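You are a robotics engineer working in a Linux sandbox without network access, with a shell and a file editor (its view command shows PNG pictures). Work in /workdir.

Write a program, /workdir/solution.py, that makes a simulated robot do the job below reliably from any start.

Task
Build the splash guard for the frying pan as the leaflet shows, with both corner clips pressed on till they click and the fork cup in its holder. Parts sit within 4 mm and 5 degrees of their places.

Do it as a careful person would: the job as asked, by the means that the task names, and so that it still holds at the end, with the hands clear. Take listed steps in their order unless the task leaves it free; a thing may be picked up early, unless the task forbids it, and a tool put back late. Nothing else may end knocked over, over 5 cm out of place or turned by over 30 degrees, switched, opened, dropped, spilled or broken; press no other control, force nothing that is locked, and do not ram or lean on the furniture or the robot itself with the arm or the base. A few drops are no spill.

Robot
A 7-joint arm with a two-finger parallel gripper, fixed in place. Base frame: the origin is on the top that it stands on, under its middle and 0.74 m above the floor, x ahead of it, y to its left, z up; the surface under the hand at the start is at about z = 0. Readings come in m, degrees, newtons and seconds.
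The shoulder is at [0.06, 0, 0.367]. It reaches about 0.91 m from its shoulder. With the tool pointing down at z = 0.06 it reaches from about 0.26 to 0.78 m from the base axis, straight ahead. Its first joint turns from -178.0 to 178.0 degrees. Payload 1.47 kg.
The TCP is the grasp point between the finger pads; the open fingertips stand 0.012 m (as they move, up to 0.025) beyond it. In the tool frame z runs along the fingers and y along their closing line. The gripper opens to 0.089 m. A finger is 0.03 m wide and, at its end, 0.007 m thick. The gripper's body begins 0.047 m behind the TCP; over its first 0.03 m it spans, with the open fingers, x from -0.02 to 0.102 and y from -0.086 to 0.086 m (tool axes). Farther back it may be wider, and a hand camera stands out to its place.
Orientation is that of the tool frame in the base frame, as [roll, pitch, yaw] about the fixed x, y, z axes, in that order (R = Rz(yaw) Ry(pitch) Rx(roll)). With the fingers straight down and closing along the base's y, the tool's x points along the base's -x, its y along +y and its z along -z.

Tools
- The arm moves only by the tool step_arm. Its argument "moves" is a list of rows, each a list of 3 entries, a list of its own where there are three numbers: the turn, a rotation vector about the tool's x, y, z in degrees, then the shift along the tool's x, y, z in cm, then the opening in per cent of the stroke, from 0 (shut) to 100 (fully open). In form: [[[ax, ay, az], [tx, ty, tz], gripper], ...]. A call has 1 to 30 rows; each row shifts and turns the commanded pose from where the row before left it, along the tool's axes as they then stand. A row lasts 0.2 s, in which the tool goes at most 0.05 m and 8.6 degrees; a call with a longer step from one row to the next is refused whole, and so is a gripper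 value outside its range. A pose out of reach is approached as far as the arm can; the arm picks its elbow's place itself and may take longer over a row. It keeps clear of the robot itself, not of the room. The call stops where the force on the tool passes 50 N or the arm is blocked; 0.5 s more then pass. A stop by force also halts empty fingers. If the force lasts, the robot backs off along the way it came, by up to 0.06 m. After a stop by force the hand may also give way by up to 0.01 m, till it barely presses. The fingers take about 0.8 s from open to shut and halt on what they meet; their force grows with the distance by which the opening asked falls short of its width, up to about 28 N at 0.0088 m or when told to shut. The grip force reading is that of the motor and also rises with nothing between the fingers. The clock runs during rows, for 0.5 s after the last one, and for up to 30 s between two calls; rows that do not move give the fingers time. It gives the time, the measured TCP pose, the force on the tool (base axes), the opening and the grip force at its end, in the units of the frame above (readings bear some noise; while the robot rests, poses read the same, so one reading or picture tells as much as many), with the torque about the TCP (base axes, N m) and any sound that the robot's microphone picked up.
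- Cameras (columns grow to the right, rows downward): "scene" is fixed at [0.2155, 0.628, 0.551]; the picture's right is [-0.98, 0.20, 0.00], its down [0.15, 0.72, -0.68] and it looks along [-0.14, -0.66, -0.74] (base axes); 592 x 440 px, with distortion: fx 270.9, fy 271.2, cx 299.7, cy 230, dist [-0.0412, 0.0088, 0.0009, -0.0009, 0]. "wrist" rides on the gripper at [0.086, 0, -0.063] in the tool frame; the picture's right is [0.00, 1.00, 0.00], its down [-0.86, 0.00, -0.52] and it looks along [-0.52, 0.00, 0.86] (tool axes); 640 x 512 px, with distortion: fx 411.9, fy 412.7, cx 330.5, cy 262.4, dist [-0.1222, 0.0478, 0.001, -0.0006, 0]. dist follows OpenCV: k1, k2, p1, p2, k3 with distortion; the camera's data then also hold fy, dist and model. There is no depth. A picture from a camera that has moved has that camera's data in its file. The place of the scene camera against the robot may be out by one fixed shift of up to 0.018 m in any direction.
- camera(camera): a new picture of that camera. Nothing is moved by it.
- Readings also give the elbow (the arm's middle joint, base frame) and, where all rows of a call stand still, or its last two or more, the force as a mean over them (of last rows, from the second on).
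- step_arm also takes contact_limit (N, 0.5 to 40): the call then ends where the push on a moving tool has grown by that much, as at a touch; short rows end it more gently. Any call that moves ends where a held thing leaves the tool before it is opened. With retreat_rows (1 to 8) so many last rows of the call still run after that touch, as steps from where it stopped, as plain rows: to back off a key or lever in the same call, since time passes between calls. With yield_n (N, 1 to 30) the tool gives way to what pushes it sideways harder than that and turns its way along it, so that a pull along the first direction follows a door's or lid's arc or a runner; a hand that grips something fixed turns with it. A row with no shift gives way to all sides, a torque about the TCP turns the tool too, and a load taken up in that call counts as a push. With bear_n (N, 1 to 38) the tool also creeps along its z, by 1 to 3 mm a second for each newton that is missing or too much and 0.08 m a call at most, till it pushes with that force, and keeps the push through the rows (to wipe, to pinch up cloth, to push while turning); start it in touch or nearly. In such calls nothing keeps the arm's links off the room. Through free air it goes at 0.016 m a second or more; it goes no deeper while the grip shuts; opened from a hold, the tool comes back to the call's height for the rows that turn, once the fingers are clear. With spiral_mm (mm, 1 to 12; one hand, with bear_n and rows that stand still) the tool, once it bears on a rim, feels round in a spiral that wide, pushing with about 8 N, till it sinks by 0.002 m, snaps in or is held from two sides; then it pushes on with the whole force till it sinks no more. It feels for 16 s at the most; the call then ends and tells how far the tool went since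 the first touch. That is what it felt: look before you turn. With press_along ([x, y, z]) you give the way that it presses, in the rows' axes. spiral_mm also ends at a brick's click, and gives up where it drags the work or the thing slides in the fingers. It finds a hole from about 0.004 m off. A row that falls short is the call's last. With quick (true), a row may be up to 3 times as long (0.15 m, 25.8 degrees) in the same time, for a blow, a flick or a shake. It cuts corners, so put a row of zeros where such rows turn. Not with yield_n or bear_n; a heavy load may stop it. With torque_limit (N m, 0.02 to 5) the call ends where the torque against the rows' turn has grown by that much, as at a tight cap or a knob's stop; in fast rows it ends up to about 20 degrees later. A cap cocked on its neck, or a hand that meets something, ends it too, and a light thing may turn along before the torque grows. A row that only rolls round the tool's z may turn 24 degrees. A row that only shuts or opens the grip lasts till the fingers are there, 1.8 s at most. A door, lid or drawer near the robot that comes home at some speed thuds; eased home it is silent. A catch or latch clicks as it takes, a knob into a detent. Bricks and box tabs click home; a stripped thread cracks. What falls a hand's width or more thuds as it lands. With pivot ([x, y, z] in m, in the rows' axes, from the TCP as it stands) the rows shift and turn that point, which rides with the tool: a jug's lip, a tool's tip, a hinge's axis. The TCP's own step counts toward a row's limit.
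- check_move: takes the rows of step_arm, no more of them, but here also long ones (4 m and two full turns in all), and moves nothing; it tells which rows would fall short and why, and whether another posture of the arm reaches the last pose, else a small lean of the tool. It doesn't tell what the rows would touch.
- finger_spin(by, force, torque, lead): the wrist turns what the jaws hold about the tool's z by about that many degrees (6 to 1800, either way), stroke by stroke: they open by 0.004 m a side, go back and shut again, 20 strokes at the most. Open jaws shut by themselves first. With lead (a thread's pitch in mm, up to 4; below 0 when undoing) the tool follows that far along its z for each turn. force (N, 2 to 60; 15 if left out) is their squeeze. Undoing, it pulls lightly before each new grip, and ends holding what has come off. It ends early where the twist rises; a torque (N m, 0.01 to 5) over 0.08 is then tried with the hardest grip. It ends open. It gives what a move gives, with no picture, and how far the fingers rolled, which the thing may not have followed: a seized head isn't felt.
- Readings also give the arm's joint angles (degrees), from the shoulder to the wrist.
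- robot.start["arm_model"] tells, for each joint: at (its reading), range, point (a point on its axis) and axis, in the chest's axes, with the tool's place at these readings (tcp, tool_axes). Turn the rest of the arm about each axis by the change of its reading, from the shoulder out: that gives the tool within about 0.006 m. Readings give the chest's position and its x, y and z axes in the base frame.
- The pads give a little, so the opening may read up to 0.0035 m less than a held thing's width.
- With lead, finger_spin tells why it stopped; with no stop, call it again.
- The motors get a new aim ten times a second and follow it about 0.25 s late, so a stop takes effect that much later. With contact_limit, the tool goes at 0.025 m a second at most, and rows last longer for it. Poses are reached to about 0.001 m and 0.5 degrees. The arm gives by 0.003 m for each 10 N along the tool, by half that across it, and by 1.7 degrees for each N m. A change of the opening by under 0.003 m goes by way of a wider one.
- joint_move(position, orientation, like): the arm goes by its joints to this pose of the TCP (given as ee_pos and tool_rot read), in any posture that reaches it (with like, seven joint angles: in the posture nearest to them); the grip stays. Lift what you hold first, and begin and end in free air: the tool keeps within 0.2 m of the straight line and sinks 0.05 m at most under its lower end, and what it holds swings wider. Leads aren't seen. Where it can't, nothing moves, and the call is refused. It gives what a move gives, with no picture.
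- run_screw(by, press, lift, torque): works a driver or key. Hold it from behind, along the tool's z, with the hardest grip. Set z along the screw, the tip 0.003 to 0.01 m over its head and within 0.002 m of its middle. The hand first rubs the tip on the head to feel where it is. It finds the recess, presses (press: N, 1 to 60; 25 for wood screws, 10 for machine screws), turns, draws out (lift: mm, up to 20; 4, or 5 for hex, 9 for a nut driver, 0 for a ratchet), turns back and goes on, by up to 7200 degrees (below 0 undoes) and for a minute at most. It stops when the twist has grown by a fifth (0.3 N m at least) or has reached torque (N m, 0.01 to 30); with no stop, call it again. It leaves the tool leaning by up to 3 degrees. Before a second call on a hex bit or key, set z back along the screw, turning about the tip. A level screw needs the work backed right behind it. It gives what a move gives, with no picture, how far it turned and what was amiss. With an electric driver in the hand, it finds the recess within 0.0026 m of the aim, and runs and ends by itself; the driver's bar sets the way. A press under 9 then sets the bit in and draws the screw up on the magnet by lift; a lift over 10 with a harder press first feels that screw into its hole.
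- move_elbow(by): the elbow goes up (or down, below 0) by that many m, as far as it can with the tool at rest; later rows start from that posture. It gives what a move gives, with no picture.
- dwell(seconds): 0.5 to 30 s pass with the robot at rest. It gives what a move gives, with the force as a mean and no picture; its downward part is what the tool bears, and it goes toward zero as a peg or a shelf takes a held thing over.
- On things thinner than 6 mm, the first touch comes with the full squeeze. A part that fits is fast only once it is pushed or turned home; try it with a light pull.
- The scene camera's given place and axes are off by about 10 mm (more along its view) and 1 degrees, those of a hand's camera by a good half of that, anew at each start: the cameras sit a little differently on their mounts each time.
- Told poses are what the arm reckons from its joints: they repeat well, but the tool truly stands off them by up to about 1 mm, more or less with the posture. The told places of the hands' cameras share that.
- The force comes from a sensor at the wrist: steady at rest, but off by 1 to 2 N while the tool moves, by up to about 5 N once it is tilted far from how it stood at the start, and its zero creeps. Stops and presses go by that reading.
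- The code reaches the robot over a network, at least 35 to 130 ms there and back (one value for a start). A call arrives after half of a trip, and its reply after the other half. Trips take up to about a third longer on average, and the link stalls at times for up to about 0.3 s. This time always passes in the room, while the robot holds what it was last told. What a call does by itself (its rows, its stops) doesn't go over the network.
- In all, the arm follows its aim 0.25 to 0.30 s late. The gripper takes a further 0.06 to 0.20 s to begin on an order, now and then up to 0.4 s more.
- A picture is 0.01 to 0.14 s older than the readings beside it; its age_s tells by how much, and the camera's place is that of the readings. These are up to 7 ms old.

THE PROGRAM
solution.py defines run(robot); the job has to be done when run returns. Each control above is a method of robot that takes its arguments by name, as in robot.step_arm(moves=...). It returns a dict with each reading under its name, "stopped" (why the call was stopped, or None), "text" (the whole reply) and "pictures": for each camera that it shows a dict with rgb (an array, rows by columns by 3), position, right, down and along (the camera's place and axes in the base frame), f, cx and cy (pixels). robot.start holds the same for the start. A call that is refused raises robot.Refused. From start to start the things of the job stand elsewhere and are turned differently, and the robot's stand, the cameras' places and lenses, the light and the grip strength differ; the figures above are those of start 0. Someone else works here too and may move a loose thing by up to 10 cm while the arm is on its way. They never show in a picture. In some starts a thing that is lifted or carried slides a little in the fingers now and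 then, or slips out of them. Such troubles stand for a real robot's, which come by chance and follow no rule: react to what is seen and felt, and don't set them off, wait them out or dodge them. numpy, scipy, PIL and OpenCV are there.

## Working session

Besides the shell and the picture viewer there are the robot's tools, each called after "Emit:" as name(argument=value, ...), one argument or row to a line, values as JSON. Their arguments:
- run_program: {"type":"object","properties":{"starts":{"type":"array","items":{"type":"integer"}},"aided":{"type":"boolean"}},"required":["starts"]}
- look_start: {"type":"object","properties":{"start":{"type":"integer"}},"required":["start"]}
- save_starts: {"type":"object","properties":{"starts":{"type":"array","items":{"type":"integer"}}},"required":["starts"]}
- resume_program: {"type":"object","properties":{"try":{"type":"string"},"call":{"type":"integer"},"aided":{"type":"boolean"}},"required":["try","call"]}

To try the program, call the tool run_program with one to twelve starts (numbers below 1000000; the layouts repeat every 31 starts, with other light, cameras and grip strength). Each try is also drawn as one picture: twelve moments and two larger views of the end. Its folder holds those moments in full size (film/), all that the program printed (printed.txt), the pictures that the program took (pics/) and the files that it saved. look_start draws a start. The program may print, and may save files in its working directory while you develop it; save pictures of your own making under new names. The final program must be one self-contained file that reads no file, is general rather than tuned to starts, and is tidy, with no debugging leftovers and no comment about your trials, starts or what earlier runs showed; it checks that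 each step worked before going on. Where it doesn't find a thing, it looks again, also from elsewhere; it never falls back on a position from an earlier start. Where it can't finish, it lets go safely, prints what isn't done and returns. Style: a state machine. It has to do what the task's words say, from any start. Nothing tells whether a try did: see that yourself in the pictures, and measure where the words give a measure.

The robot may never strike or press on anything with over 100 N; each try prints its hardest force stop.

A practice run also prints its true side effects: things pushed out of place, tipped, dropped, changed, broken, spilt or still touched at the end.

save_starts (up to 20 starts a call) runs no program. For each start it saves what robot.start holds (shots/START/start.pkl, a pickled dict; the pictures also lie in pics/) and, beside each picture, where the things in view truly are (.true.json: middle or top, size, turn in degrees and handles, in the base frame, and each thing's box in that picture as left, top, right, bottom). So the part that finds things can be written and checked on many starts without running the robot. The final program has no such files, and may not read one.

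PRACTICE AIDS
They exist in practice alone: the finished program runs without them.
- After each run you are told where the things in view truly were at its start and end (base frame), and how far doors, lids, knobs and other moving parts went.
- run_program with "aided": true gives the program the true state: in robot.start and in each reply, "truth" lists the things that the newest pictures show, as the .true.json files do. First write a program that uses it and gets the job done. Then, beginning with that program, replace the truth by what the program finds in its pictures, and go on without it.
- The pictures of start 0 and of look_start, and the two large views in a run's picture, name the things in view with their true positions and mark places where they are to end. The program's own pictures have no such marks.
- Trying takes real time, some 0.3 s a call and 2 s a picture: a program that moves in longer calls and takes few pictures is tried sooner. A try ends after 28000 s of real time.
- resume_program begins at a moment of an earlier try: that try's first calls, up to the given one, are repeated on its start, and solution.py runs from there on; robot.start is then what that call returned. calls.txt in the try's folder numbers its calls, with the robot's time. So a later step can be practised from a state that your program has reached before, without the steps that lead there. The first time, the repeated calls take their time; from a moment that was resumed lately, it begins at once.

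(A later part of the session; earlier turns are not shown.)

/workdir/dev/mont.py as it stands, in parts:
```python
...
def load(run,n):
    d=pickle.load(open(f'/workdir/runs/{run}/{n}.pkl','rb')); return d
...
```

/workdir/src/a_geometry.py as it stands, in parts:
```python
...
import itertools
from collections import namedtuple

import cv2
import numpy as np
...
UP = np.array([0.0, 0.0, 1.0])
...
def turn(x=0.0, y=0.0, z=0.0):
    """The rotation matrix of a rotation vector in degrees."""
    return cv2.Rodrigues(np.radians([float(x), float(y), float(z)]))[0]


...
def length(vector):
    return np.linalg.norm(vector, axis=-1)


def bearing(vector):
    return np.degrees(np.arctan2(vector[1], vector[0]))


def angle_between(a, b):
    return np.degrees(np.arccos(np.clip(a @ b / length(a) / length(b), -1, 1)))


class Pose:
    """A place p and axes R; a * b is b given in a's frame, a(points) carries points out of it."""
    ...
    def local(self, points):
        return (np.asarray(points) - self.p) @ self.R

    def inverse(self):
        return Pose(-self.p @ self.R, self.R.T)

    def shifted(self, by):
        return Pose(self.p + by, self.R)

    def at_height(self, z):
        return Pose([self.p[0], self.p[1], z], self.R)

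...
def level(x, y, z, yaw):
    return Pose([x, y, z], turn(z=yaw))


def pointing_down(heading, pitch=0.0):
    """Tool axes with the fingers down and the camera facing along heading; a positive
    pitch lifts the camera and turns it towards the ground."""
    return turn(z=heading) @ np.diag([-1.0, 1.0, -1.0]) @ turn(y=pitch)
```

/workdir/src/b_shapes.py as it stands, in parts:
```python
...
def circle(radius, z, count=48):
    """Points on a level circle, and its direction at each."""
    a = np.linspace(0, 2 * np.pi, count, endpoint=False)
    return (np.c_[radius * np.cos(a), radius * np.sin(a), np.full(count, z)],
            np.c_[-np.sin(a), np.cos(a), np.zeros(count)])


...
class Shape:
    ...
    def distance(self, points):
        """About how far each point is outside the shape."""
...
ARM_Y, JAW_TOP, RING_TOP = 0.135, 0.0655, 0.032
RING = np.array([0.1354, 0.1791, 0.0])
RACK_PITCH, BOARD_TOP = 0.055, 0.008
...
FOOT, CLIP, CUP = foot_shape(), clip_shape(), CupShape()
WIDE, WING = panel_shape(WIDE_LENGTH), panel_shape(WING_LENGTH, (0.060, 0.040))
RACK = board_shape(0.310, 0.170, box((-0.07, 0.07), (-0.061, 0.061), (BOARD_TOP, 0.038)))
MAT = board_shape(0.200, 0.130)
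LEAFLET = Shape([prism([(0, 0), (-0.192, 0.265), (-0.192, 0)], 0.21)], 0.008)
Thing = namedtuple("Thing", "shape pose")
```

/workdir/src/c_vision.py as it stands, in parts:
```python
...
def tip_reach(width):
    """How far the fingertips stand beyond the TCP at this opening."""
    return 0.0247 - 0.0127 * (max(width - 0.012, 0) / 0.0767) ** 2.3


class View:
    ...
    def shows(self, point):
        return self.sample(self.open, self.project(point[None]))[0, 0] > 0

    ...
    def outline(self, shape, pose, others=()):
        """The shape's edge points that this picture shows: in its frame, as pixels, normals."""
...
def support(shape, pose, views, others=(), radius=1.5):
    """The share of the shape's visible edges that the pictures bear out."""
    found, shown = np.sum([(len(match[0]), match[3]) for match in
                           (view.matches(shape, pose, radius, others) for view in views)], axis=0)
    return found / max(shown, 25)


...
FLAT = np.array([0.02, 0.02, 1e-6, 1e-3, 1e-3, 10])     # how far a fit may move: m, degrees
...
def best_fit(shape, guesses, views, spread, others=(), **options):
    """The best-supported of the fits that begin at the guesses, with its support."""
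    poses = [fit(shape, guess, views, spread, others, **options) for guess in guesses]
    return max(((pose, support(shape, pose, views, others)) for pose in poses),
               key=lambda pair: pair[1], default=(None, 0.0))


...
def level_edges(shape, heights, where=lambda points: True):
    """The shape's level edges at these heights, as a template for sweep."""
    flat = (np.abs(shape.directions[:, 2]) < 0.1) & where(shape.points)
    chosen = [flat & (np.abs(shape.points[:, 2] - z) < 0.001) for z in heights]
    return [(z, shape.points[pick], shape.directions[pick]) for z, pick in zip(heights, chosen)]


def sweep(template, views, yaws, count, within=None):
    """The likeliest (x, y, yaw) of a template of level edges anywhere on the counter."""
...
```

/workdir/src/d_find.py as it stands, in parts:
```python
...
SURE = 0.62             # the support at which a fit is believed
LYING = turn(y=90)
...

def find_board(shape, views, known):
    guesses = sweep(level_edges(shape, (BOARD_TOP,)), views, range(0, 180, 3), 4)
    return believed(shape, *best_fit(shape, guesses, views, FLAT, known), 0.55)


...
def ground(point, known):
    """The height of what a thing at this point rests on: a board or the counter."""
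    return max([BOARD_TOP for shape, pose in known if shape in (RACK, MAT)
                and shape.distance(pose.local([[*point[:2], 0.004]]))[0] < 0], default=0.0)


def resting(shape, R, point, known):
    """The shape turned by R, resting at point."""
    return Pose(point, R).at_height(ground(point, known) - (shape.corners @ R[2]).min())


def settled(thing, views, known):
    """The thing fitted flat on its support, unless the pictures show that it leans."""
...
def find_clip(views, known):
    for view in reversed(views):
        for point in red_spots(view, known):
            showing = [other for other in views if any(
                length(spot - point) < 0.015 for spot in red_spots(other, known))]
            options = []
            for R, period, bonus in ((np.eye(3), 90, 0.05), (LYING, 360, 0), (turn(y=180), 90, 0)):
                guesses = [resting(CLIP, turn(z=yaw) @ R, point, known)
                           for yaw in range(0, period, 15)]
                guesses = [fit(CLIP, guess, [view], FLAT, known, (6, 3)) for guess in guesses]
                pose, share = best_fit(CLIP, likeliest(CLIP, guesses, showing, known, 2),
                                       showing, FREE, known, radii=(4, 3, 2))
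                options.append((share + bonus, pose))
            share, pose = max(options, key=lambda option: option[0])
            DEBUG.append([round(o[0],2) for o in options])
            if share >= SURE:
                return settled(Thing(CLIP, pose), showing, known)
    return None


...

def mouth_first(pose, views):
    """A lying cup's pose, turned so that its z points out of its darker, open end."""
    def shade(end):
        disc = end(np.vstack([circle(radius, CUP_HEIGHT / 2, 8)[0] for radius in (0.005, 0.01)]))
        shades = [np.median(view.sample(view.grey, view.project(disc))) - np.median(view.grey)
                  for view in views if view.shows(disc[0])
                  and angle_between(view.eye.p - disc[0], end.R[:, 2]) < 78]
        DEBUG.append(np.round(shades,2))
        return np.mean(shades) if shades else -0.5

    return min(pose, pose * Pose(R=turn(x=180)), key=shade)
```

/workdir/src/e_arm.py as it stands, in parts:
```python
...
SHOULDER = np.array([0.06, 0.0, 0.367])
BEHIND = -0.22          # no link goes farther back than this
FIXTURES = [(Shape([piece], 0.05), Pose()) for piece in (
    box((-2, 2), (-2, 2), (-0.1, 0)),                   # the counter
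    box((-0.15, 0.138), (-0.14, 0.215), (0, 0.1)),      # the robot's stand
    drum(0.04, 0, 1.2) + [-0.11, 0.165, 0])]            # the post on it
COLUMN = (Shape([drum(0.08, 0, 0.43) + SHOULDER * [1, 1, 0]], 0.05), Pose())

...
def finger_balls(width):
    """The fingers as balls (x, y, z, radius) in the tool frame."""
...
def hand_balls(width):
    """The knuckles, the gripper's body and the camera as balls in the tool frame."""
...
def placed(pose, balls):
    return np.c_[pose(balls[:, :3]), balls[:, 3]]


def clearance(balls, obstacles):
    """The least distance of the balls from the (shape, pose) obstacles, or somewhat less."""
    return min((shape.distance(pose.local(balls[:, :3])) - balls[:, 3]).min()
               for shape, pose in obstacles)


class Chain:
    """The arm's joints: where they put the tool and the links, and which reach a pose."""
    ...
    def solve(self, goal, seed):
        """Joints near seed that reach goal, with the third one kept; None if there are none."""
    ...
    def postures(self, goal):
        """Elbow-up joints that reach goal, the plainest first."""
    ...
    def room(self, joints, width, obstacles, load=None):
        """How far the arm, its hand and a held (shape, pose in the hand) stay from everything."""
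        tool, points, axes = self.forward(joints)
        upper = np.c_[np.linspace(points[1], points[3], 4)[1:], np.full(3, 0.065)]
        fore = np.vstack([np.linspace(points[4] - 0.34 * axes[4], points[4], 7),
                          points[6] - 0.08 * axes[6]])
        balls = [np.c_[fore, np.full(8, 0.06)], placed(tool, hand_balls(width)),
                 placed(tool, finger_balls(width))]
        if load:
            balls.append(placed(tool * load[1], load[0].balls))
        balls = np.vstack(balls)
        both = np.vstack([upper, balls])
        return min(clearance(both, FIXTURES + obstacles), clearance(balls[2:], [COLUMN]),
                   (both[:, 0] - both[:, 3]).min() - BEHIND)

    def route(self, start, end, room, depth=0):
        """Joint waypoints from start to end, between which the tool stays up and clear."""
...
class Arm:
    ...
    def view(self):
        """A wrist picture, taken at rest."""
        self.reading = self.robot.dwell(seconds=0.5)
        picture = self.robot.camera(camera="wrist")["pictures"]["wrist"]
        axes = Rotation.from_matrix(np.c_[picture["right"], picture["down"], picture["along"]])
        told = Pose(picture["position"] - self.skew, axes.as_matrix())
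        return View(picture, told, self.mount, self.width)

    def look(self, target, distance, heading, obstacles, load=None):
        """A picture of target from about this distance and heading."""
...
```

```bash
cd /workdir && python3 - <<'E'
p='/workdir/src/d_find.py'; s=open(p).read()
import re
s=re.sub(r"\n *DEBUG\.append\(.*\)","",s)
s=s.replace('''def find_board(shape, views, known):
    guesses = sweep(level_edges(shape, (BOARD_TOP,)), views, range(0, 180, 3), 4)
''','''def find_board(shape, views, known):
    guesses = sweep(level_edges(shape, (BOARD_TOP,)), views, range(0, 180, 3), 4)
''')
s=s.replace("            if share >= SURE:\n                return settled(Thing(CLIP","            if share >= 0.58:\n                return settled(Thing(CLIP")
s=s.replace('''def mouth_first(''','''FINDERS = {FOOT: find_foot, RACK: partial(find_board, RACK), MAT: partial(find_board, MAT),
           LEAFLET: find_leaflet, WIDE: find_panel, WING: find_panel, CUP: find_cup,
           CLIP: find_clip}


def confirmed(thing, view, others):
    """The thing as it stands in a new picture; None if that shows it gone."""
    shape, pose = thing
    shown = len(view.outline(shape, pose, others)[0])
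    if shown < 0.7 * len(view.outline(shape, pose)[0]) or shown < 50 or not view.shows(pose.p):
        return thing
    before = support(shape, pose, [view], others)
    if before >= SURE:
        return thing
    moved, share = best_fit(shape, [pose], [view], FLAT, others)
    return Thing(shape, moved) if share >= max(SURE, before + 0.15) else (
        thing if max(share, before) > 0.4 else None)


def mouth_first(''')
open(p,'w').write(s)
p='/workdir/src/a_geometry.py'; s=open(p).read()
s=s.replace("from collections import namedtuple\n","from collections import namedtuple\nfrom functools import partial\n")
open(p,'w').write(s)
p='/workdir/src/e_arm.py'; s=open(p).read()
s=s.replace('''        balls = [np.c_[fore, np.full(8, 0.06)], placed(tool, hand_balls(width)),
                 placed(tool, finger_balls(width))]''','''        balls = [np.c_[fore, np.full(8, 0.06)], placed(tool, hand_balls(width)),
                 placed(tool, finger_balls(width) - [0, 0, 0, 0.004])]''')
s=s.replace("load[1], load[0].balls","load.pose, load.shape.balls").replace("a held (shape, pose in the hand)","a Thing held in it")
s=s.replace("FIXTURES = [(Shape","FIXTURES = [Thing(Shape").replace("COLUMN = (Shape","COLUMN = Thing(Shape")
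s=s.replace('''"""The least distance of the balls from the (shape, pose) obstacles, or somewhat less."""''','''"""The least distance of the balls from the obstacles."""''')
open(p,'w').write(s)
E
cat > src/f_plan.py <<'E'


# ------------------------------------------------------------------------------ planning

# How a part is handled: its gripped width, the opening to come with, the height on its axis
# at which it is held and how far inside the fingertips, the hand's pitches, the turns about
# its axis under which it looks the same, and how far over the grip the hand stops to look.
Handling = namedtuple("Handling", "width opening hold inset pitches turns hover")
ANY_PITCH = sorted(range(-180, 61, 15), key=abs)
HANDLING = {WIDE: Handling(0.003, 0.026, 0.055, 0.0245, (0, 15, 30), (0, 180), 0.13),
            WING: Handling(0.003, 0.026, 0.055, 0.0245, (0, 15, 30), (0,), 0.13),
            CLIP: Handling(0.030, 0.050, 0.0035, 0.0, ANY_PITCH, range(0, 360, 90), 0.085),
            CUP: Handling(0.0475, 0.068, 0.018, 0.008, ANY_PITCH, range(0, 360, 15), 0.085)}
CARRY_HEIGHT = 0.205    # of a carried part's lowest point: over the finished guard
STEEPEST = 62           # the hand's greatest lean
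LEAST_ROOM = 0.003

Step = namedtuple("Step", "name shape place")
STEPS = [Step("the wide panel", WIDE, level(0, 0, 0.091, 90)),
         Step("the wing by the holder", WING, level(0.0965, ARM_Y, 0.091, 0)),
         Step("the other wing", WING, level(0.0965, -ARM_Y, 0.091, 0)),
         Step("the clip by the holder", CLIP, level(0, ARM_Y, 0.164, 0)),
         Step("the other clip", CLIP, level(0, -ARM_Y, 0.164, 0)),
         Step("the fork cup", CUP, level(*RING[:2], 0.0525, 0))]

# A stop is a part's pose with the tool's pose and the joints straight over it.  A transfer
# takes a part from one stop to another, with grip as the tool's pose in the part's frame.
Stop = namedtuple("Stop", "pose top joints cost")
Transfer = namedtuple("Transfer", "thing grip pick place cost")


def alike(shape, pose):
    """The poses in which the part looks the same."""
    if shape is CUP and pose.tilt > 45:
        pose = pose * Pose(R=turn(z=bearing(pose.R[2])))
    return [pose * Pose(R=turn(z=angle)) for angle in HANDLING[shape].turns]


def grips(shape, pitch):
    """The tool's poses in the part's frame for this pitch of the hand."""
    how = HANDLING[shape]
    for heading in (0, 180) if shape is WING else (0,):
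        grip = (Pose([0, 0, how.hold], pointing_down(heading, pitch))
                * Pose([0, 0, how.inset - tip_reach(how.width)]))
        if clearance(placed(grip, hand_balls(how.width)[2:]), [Thing(shape, Pose())]) > 0:
            yield grip


class Planner:
    """Chooses how one part is gripped, so that it can be both taken and put down."""

    def __init__(self, arm, obstacles):
        self.chain, self.joints, self.obstacles = arm.chain, arm.joints, obstacles
        self.stops = {}

    def stop(self, shape, pose, grip):
        """The hand's way straight down to a part at pose; None if it is not free."""
        tool, width = pose * grip, HANDLING[shape].opening
        lean = angle_between(tool.R[:, 2], -UP)
        if lean > STEEPEST or abs(tool.R[2, 1]) > 0.3 or clearance(
                placed(tool, hand_balls(width)), FIXTURES + self.obstacles) < LEAST_ROOM:
            return None
        top = tool.shifted(UP * max(CARRY_HEIGHT - pose(shape.corners)[:, 2].min(), 0.05))
        for joints in self.chain.postures(tool):
            room, wrist = 0.02, joints[4]
            for z in np.linspace(tool.p[2], top.p[2], 4):
                joints = self.chain.solve(tool.at_height(z), joints)
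                if joints is None or abs(joints[4] - wrist) > 70:
                    break
                room = min(room, self.chain.room(joints, width, self.obstacles))
            else:
                if room >= LEAST_ROOM:
                    strain = abs(joints[2]) / 2 + max(abs(joints[6]) - 155, 0)
                    return Stop(pose, top, joints, lean + strain + 1500 * (0.02 - room))
        return None

    def stops_at(self, shape, pose, grip):
        key = tuple(np.r_[pose.p, pose.R.ravel(), grip.p, grip.R.ravel()].round(4))
        if key not in self.stops:
            options = (self.stop(shape, same, grip) for same in alike(shape, pose))
            self.stops[key] = [stop for stop in options if stop]
        return self.stops[key]

    def direct(self, thing, place):
        """The easiest transfer of the thing to place, if there is one."""
        shape, best = thing.shape, None
        for pitch in HANDLING[shape].pitches:
            if best and best.cost < 2 * abs(pitch) - thing.pose.tilt - place.tilt:
                break
            for grip in grips(shape, pitch):
                for pick in self.stops_at(shape, thing.pose, grip):
                    for put in self.stops_at(shape, place, grip):
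                        swing = np.abs(np.diff([self.joints, pick.joints, put.joints], axis=0))
                        cost = pick.cost + put.cost + swing.max(1) @ [0.02, 0.08]
                        if not best or cost < best.cost:
                            best = Transfer(thing, grip, pick, put, cost)
        return best

    def free_spots(self):
        """Level places in easy reach with the most room round them."""
        points = np.array(list(itertools.product(np.arange(0.24, 0.41, 0.02),
                                                 np.arange(-0.3, 0.66, 0.02), [0.03])))
        rooms = np.min([shape.distance(pose.local(points)) for shape, pose in
                        FIXTURES[1:] + self.obstacles if shape is not MAT], 0)
        merit = np.minimum(rooms, 0.16) - 0.4 * np.abs(length((points - SHOULDER)[:, :2]) - 0.53)
        spots = []
        for point in points[np.argsort(-merit)][rooms[np.argsort(-merit)] > 0.07]:
            under = {ground(point + offset, self.obstacles) for offset in circle(0.048, 0, 12)[0]}
            if len(under) == 1 and all(length(point - spot) > 0.07 for spot in spots):
                spots.append(point)
                if len(spots) == 3:
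                    break
        return spots

    def detour(self, thing, place):
        """A transfer to a free spot from which the thing can go on to place."""
        shape, spots = thing.shape, self.free_spots()

        def parked(R, yaws):
            return [resting(shape, turn(z=yaw) @ R, spot, self.obstacles)
                    for spot in spots for yaw in yaws]

        def by_way_of(start, poses, leads_on):
            transfers = filter(None, (self.direct(start, pose) for pose in poses))
            return next((transfer for transfer in transfers
                         if leads_on(Thing(shape, transfer.place.pose))), None)

        def standing(start):
            return by_way_of(start, parked(np.eye(3), (0, 30, 60) if shape is CLIP else (0,)),
                             lambda there: self.direct(there, place))

        return standing(thing) or by_way_of(
            thing, parked(LYING, range(0, 360, 45)),
            lambda there: self.direct(there, place) or standing(there))
E
cat > dev/t3.py <<'E'
exec(open('/workdir/dev/off.py').read())
import json
def world(s):
    T={}
    for f in glob.glob(f'/workdir/shots/{s}/pics/*.true.json'):
        d=json.load(open(f)); d=d if isinstance(d,list) else d.get('things',d)
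        for t in d: T[(t['name'],tuple(t['centre']))]=t
    for f in glob.glob(f'/workdir/runs/0[01][08]_start{s}/[sv]0*.pkl')+glob.glob(f'/workdir/runs/008_start{s}/s[12].pkl'):
        for t in pickle.load(open(f,'rb'))['truth']: T[(t['name'],tuple(t['centre']))]=t
    K=[]
    for t in T.values():
        n=t['name']; x,y,z=t['centre']; yaw=t['yaw']
        if 'foot' in n: foot=level(x,y,0,yaw-90)*Pose([-.0925,-.0277,0]); K.append(Thing(FOOT,foot))
        elif 'wide' in n: K.append(Thing(WIDE,level(x,y,z,yaw)))
        elif 'wing' in n: K.append(Thing(WING,level(x,y,z,yaw+180)))
        elif 'cup' in n: K.append(Thing(CUP,Pose([x,y,z],turn(z=180)@LYING) if t['tilt']>45 else level(x,y,z,0)))
        elif n=='corner clip': K.append(Thing(CLIP,level(x,y,z,yaw)))
        elif 'slotted' in n: K.append(Thing(RACK,level(x,y,0,yaw-90)))
        elif 'teal' in n: K.append(Thing(MAT,level(x,y,0,yaw-90)))
        elif 'leaflet' in n: K.append(Thing(LEAFLET,level(x,y,0,yaw-90)*Pose([.096,0,0])))
    return foot,K
class A: pass
if __name__=='__main__':
  for s in sys.argv[1:]:
    st=pickle.load(open(f'/workdir/shots/{s}/start.pkl','rb')); arm=A(); arm.chain=Chain(st); arm.joints=np.array([40,-10,0,120,0,60,40.])
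    foot,K=world(s); built=[]; out=[]
    for step in STEPS:
        place=foot*step.place
        for hop in range(3):
            t0=time.time(); loose=[t for t in K if t.shape is step.shape]
            opts=[Planner(arm,[k for k in K if k is not t]+built).direct(t,place) for t in loose]
            tr_=min(filter(None,opts),key=lambda t:t.cost,default=None); det=False
            if not tr_: tr_=Planner(arm,[k for k in K if k is not loose[0]]+built).detour(loose[0],place); det=True
            if not tr_: out.append('NONE'); break
            K=[k for k in K if k is not tr_.thing]; load=Thing(step.shape,tr_.grip.inverse())
            try:
                n0=len(arm.chain.route(arm.joints,tr_.pick.joints,lambda q:arm.chain.room(q,.089,K+built+[tr_.thing])))
                n1=len(arm.chain.route(tr_.pick.joints,tr_.place.joints,lambda q:arm.chain.room(q,HANDLING[step.shape].width,K+built,load)))
            except Setback as e: n0=n1='X'
            arm.joints=tr_.place.joints
            ln=lambda st:angle_between(st.top.R[:,2],-UP)
            out.append('%sc%.0f(%.0f,%.0f)r%s%s %.0fs'%('PARK%s '%tr_.place.pose.p[:2] if det else '',tr_.cost,ln(tr_.pick),ln(tr_.place),n0,n1,time.time()-t0))
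            if not det: break
            K.append(Thing(step.shape,tr_.place.pose))
        built.append(Thing(step.shape,place))
    print(s,' | '.join(out),flush=True)
E
(python3 dev/t3.py $(seq 0 15) > /tmp/o1 2>&1 &  python3 dev/t3.py $(seq 16 30) > /tmp/o2 2>&1; wait; cat /tmp/o1 /tmp/o2)
```

```text
0 c19(0,0)r11 0s | c18(0,0)r11 0s | c3(0,0)r11 0s | c20(0,0)r11 0s | c55(15,15)r11 0s | c4(0,0)r11 0s
1 c19(0,0)r11 0s | c18(0,0)r11 0s | c4(0,0)r11 0s | c25(0,0)r11 0s | c62(15,15)r11 0s | c5(0,0)r11 0s
2 c30(0,0)r11 0s | c24(0,0)r11 0s | PARK[ 0.4 -0.3] c27(0,0)r11 0s | c64(15,15)r11 0s | c25(0,0)r21 0s | c104(30,30)r11 1s | c6(0,0)r11 0s
3 c70(15,15)r11 0s | c36(0,0)r11 0s | c83(15,15)r12 0s | c20(0,0)r11 0s | c106(30,30)r11 0s | c5(0,0)r11 0s
4 c20(0,0)r11 0s | c17(0,0)r11 0s | c3(0,0)r11 0s | c21(0,0)r11 0s | c100(30,30)r11 0s | c5(0,0)r11 0s
5 c19(0,0)r11 0s | c17(0,0)r11 0s | c4(0,0)r11 0s | c21(0,0)r11 0s | c55(15,15)r11 0s | c7(0,0)r11 0s
6 c31(0,0)r11 0s | c38(0,0)r11 0s | c29(0,0)r11 0s | c22(0,0)r11 0s | c128(45,45)r12 0s | c86(30,30)r12 2s
7 c20(0,0)r11 0s | c17(0,0)r11 0s | c5(0,0)r11 0s | c21(0,0)r11 0s | c57(15,15)r11 0s | c70(30,30)r11 1s
8 c19(0,0)r11 0s | c17(0,0)r11 0s | c4(0,0)r11 0s | c20(0,0)r11 0s | c55(15,15)r11 0s | c5(0,0)r11 0s
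9 c19(0,0)r11 0s | c17(0,0)r11 0s | c11(0,0)r11 0s | c20(0,0)r11 0s | c57(15,15)r11 0s | c5(0,0)r11 0s
10 c19(0,0)r11 0s | c17(0,0)r11 0s | c11(0,0)r11 0s | c20(0,0)r11 0s | c56(15,15)r11 0s | c44(15,15)r11 1s
11 c19(0,0)r11 0s | c22(0,0)r11 0s | c14(0,0)r11 0s | c21(0,0)r11 0s | c23(0,0)r11 0s | c39(15,15)r11 1s
12 c20(0,0)r11 0s | c18(0,0)r11 0s | c4(0,0)r11 0s | c21(0,0)r11 0s | c57(15,15)r11 0s | c69(30,30)r21 1s
13 c19(0,0)r11 0s | c24(0,0)r11 0s | c12(0,0)r11 0s | c20(0,0)r11 0s | c40(0,0)r11 0s | c74(30,30)r12 2s
14 c19(0,0)r11 0s | c36(0,0)r11 0s | c11(0,0)r11 0s | c21(0,0)r11 0s | c24(0,0)r11 0s | c130(30,60)r12 0s
15 c25(0,0)r11 0s | c17(0,0)r11 0s | c8(0,0)r11 0s | c24(0,0)r11 0s | c61(15,15)r12 0s | c3(0,0)r11 0s
16 c32(0,0)r11 0s | c18(0,0)r11 0s | c4(0,0)r11 0s | c21(0,0)r11 0s | c57(15,15)r12 0s | c3(0,0)r11 0s
17 c18(0,0)r11 0s | c23(0,0)r11 0s | c13(0,0)r11 0s | c21(0,0)r11 0s | c91(30,30)r11 0s | c7(0,0)r11 0s
18 c19(0,0)r11 0s | c18(0,0)r11 0s | c3(0,0)r11 0s | c26(0,0)r21 0s | c28(0,0)r12 0s | c6(0,0)r21 0s
19 c40(0,0)r11 0s | c22(0,0)r11 0s | c52(0,0)r11 0s | c21(0,0)r11 0s | c71(15,15)r12 0s | c2(0,0)r11 0s
20 c19(0,0)r11 0s | c17(0,0)r11 0s | c3(0,0)r11 0s | c21(0,0)r11 0s | c59(15,15)r12 0s | c3(0,0)r11 0s
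21 c19(0,0)r11 0s | c23(0,0)r11 0s | c35(0,0)r11 0s | c19(0,0)r11 0s | c92(30,30)r11 0s | c40(15,15)r11 2s
22 c32(0,0)r11 0s | c19(0,0)r11 0s | c13(0,0)r11 0s | c23(0,0)r11 0s | c62(15,15)r12 0s | c3(0,0)r11 0s
23 c19(0,0)r11 0s | c17(0,0)r11 0s | c3(0,0)r11 0s | c21(0,0)r11 0s | c59(15,15)r11 0s | c41(15,15)r11 1s
24 c35(0,0)r11 0s | c18(0,0)r11 0s | c4(0,0)r11 0s | c20(0,0)r11 0s | c57(15,15)r11 0s | c37(15,15)r21 2s
25 c30(0,0)r11 0s | c36(0,0)r11 0s | c38(0,0)r11 0s | c21(0,0)r11 0s | c22(0,0)r11 0s | c52(15,15)r11 1s
26 c18(0,0)r11 0s | c22(0,0)r11 0s | c13(0,0)r11 0s | c23(0,0)r11 0s | c58(15,15)r11 0s | c4(0,0)r11 0s
27 c24(0,0)r11 0s | c18(0,0)r11 0s | c4(0,0)r11 0s | c21(0,0)r11 0s | c57(15,15)r12 0s | c131(30,60)r21 0s
28 c19(0,0)r11 0s | c17(0,0)r11 0s | c3(0,0)r11 0s | c23(0,0)r11 0s | c60(15,15)r12 0s | c3(0,0)r11 0s
29 c32(0,0)r11 0s | c18(0,0)r11 0s | c14(0,0)r11 0s | c27(0,0)r21 0s | c65(15,15)r12 0s | c4(0,0)r11 0s
30 c20(0,0)r11 0s | c16(0,0)r11 0s | c3(0,0)r11 0s | c21(0,0)r11 0s | c55(15,15)r11 0s | c8(0,0)r11 0s
```

```bash
cd /workdir && ls src dev && cat > /tmp/a.py <<'E'
__name__='x'
exec(open('/workdir/dev/t3.py').read())
for s,idx in ((5,4),(0,4),(2,2),(19,2),(3,2),(3,0),(6,5)):
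    st=pickle.load(open(f'/workdir/shots/{s}/start.pkl','rb')); ch=Chain(st); foot,K=world(s); step=STEPS[idx]
    built=[Thing(x.shape,foot*x.place) for x in STEPS[:idx]]; ob=[k for k in K if k.shape not in(WIDE,WING,CLIP,CUP)]+built
    print('==',s,step.name,(foot*step.place).p)
    for grip in grips(step.shape,0):
        for pose in alike(step.shape,foot*step.place)[::1 if idx<5 else 6]:
            tool=pose*grip; w=HANDLING[step.shape].opening; out=[]
            for q in ch.postures(tool):
                top=tool.shifted(UP*max(CARRY_HEIGHT-pose(step.shape.corners)[:,2].min(),.05))
                q2=ch.solve(top,q); out.append((q.round(),round(ch.room(q,w,ob),3),None if q2 is None else (q2.round(),round(ch.room(q2,w,ob),3)))); break
            print(round(bearing(-tool.R[:,0])),out)
E
python3 /tmp/a.py
```

```text
dev:
base.py
e1.py
e2.py
e3.py
e4.py
e5.py
e6.py
e7.py
ff.pkl
fitfoot.py
geo.py
harness.py
kin0.py
m1.py
mont.py
off.py
ortho.py
t1.py
t2.py
t3.py

src:
a_geometry.py
b_shapes.py
c_vision.py
d_find.py
e_arm.py
f_plan.py
== 5 the other clip [0.21 0.16 0.16]
1 [(array([  47.,  -44.,    0.,  177.,    0.,   47., -134.]), np.float64(-0.01), (array([  47.,  -52.,    0.,  171.,    0.,   61., -134.]), np.float64(0.025)))]
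91 [(array([ 47., -44.,   0., 177.,   0.,  47., 136.]), np.float64(-0.01), (array([ 47., -52.,   0., 171.,   0.,  61., 136.]), np.float64(0.025)))]
-179 [(array([ 47., -44.,   0., 177.,   0.,  47.,  46.]), np.float64(-0.01), (array([ 47., -52.,   0., 171.,   0.,  61.,  46.]), np.float64(0.025)))]
-89 [(array([ 47., -44.,   0., 177.,   0.,  47., -44.]), np.float64(-0.01), (array([ 47., -52.,   0., 171.,   0.,  61., -44.]), np.float64(0.025)))]
== 0 the other clip [0.26 0.07 0.16]
0 []
90 []
180 []
-90 []
== 2 the other wing [0.29 0.07 0.09]
-10 [(array([  16.,  -24.,    0.,  175.,   -0.,   29., -154.]), np.float64(-0.005), (array([  16.,  -50.,    0.,  155.,   -0.,   75., -154.]), np.float64(0.033)))]
170 [(array([ 16., -24.,   0., 175.,  -0.,  29.,  26.]), np.float64(-0.005), (array([ 16., -50.,   0., 155.,  -0.,  75.,  26.]), np.float64(0.033)))]
== 19 the other wing [0.3  0.07 0.09]
0 [(array([  15.,  -20.,    0.,  172.,    0.,   28., -165.]), np.float64(0.011), (array([  15.,  -46.,    0.,  153.,   -0.,   73., -165.]), np.float64(0.047)))]
180 [(array([ 15., -20.,   0., 172.,   0.,  28.,  15.]), np.float64(0.011), (array([ 15., -46.,   0., 153.,  -0.,  73.,  15.]), np.float64(0.047)))]
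== 3 the other wing [0.27 0.03 0.09]
2 []
-178 []
== 3 the wide panel [0.17 0.16 0.09]
92 []
-88 []
== 6 the fork cup [0.22 0.12 0.05]
-175 []
-85 []
5 []
95 []
```

```bash
cd /workdir && python3 - <<'E'
import pickle
for r,n in (('008_start3','up0'),('008_start3','over0'),('008_start3','done0'),('008_start3','over2'),('008_start3','pre2'),('008_start0','over2'),('008_start5','iover1')):
    a=pickle.load(open(f'runs/{r}/{n}.pkl','rb'))['arm']; print(r,n,a['ee_pos'],a['tool_rot'],a['joint angles'],a['elbow'])
E
grep -n "" runs/008_start3/calls.txt | sed -n '30,42p' | cut -c1-250
```

```text
008_start3 up0 [0.2737, -0.1825, 0.3446] [-179.9, 0.0, 3.0] [-37.8, -39.1, -2.2, 147.7, -1.5, 71.4, -42.0] [-0.0551, 0.0871, 0.6279]
008_start3 over0 [0.172, 0.158, 0.2122] [179.9, -0.1, 91.9] [53.8, -56.4, 1.2, 178.1, 1.1, 58.1, -38.0] [-0.068, -0.173, 0.5731]
008_start3 done0 [0.1723, 0.1583, 0.3449] [179.9, 0.0, 92.0] [89.9, -67.4, -22.7, 156.6, -20.9, 89.2, -10.9] [0.08, -0.252, 0.524]
008_start3 over2 [0.2738, 0.0264, 0.212] [179.9, 0.0, 1.9] [6.7, -47.5, 0.6, 174.6, 0.4, 52.8, 5.0] [-0.1188, -0.0212, 0.604]
008_start3 pre2 [0.2685, -0.0695, 0.2002] [179.9, 0.2, 2.9] [-17.3, -43.6, -1.3, 175.0, -1.4, 48.7, -20.2] [-0.097, 0.0479, 0.6159]
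008_start0 over2 [0.3538, 0.0652, 0.2117] [-179.9, 0.1, 0.2] [11.8, -22.6, 0.8, 159.9, 0.6, 42.8, 11.8] [-0.003, -0.0119, 0.6579]
008_start5 iover1 [0.2061, 0.1577, 0.2143] [179.8, 0.0, 91.0] [46.9, -48.1, 0.4, 174.5, 0.2, 53.5, -44.0] [-0.0651, -0.1339, 0.6019]
30:30 40.1 s step_arm
31:31 41.8 s step_arm
32:32 44.1 s step_arm
33:33 44.3 s camera
34:34 47.0 s joint_move
35:35 48.9 s step_arm
36:36 49.0 s camera
37:37 53.0 s step_arm
38:38 54.9 s step_arm
39:39 57.2 s step_arm
40:40 57.3 s camera
41:41 60.1 s joint_move
42:42 61.2 s dwell
```

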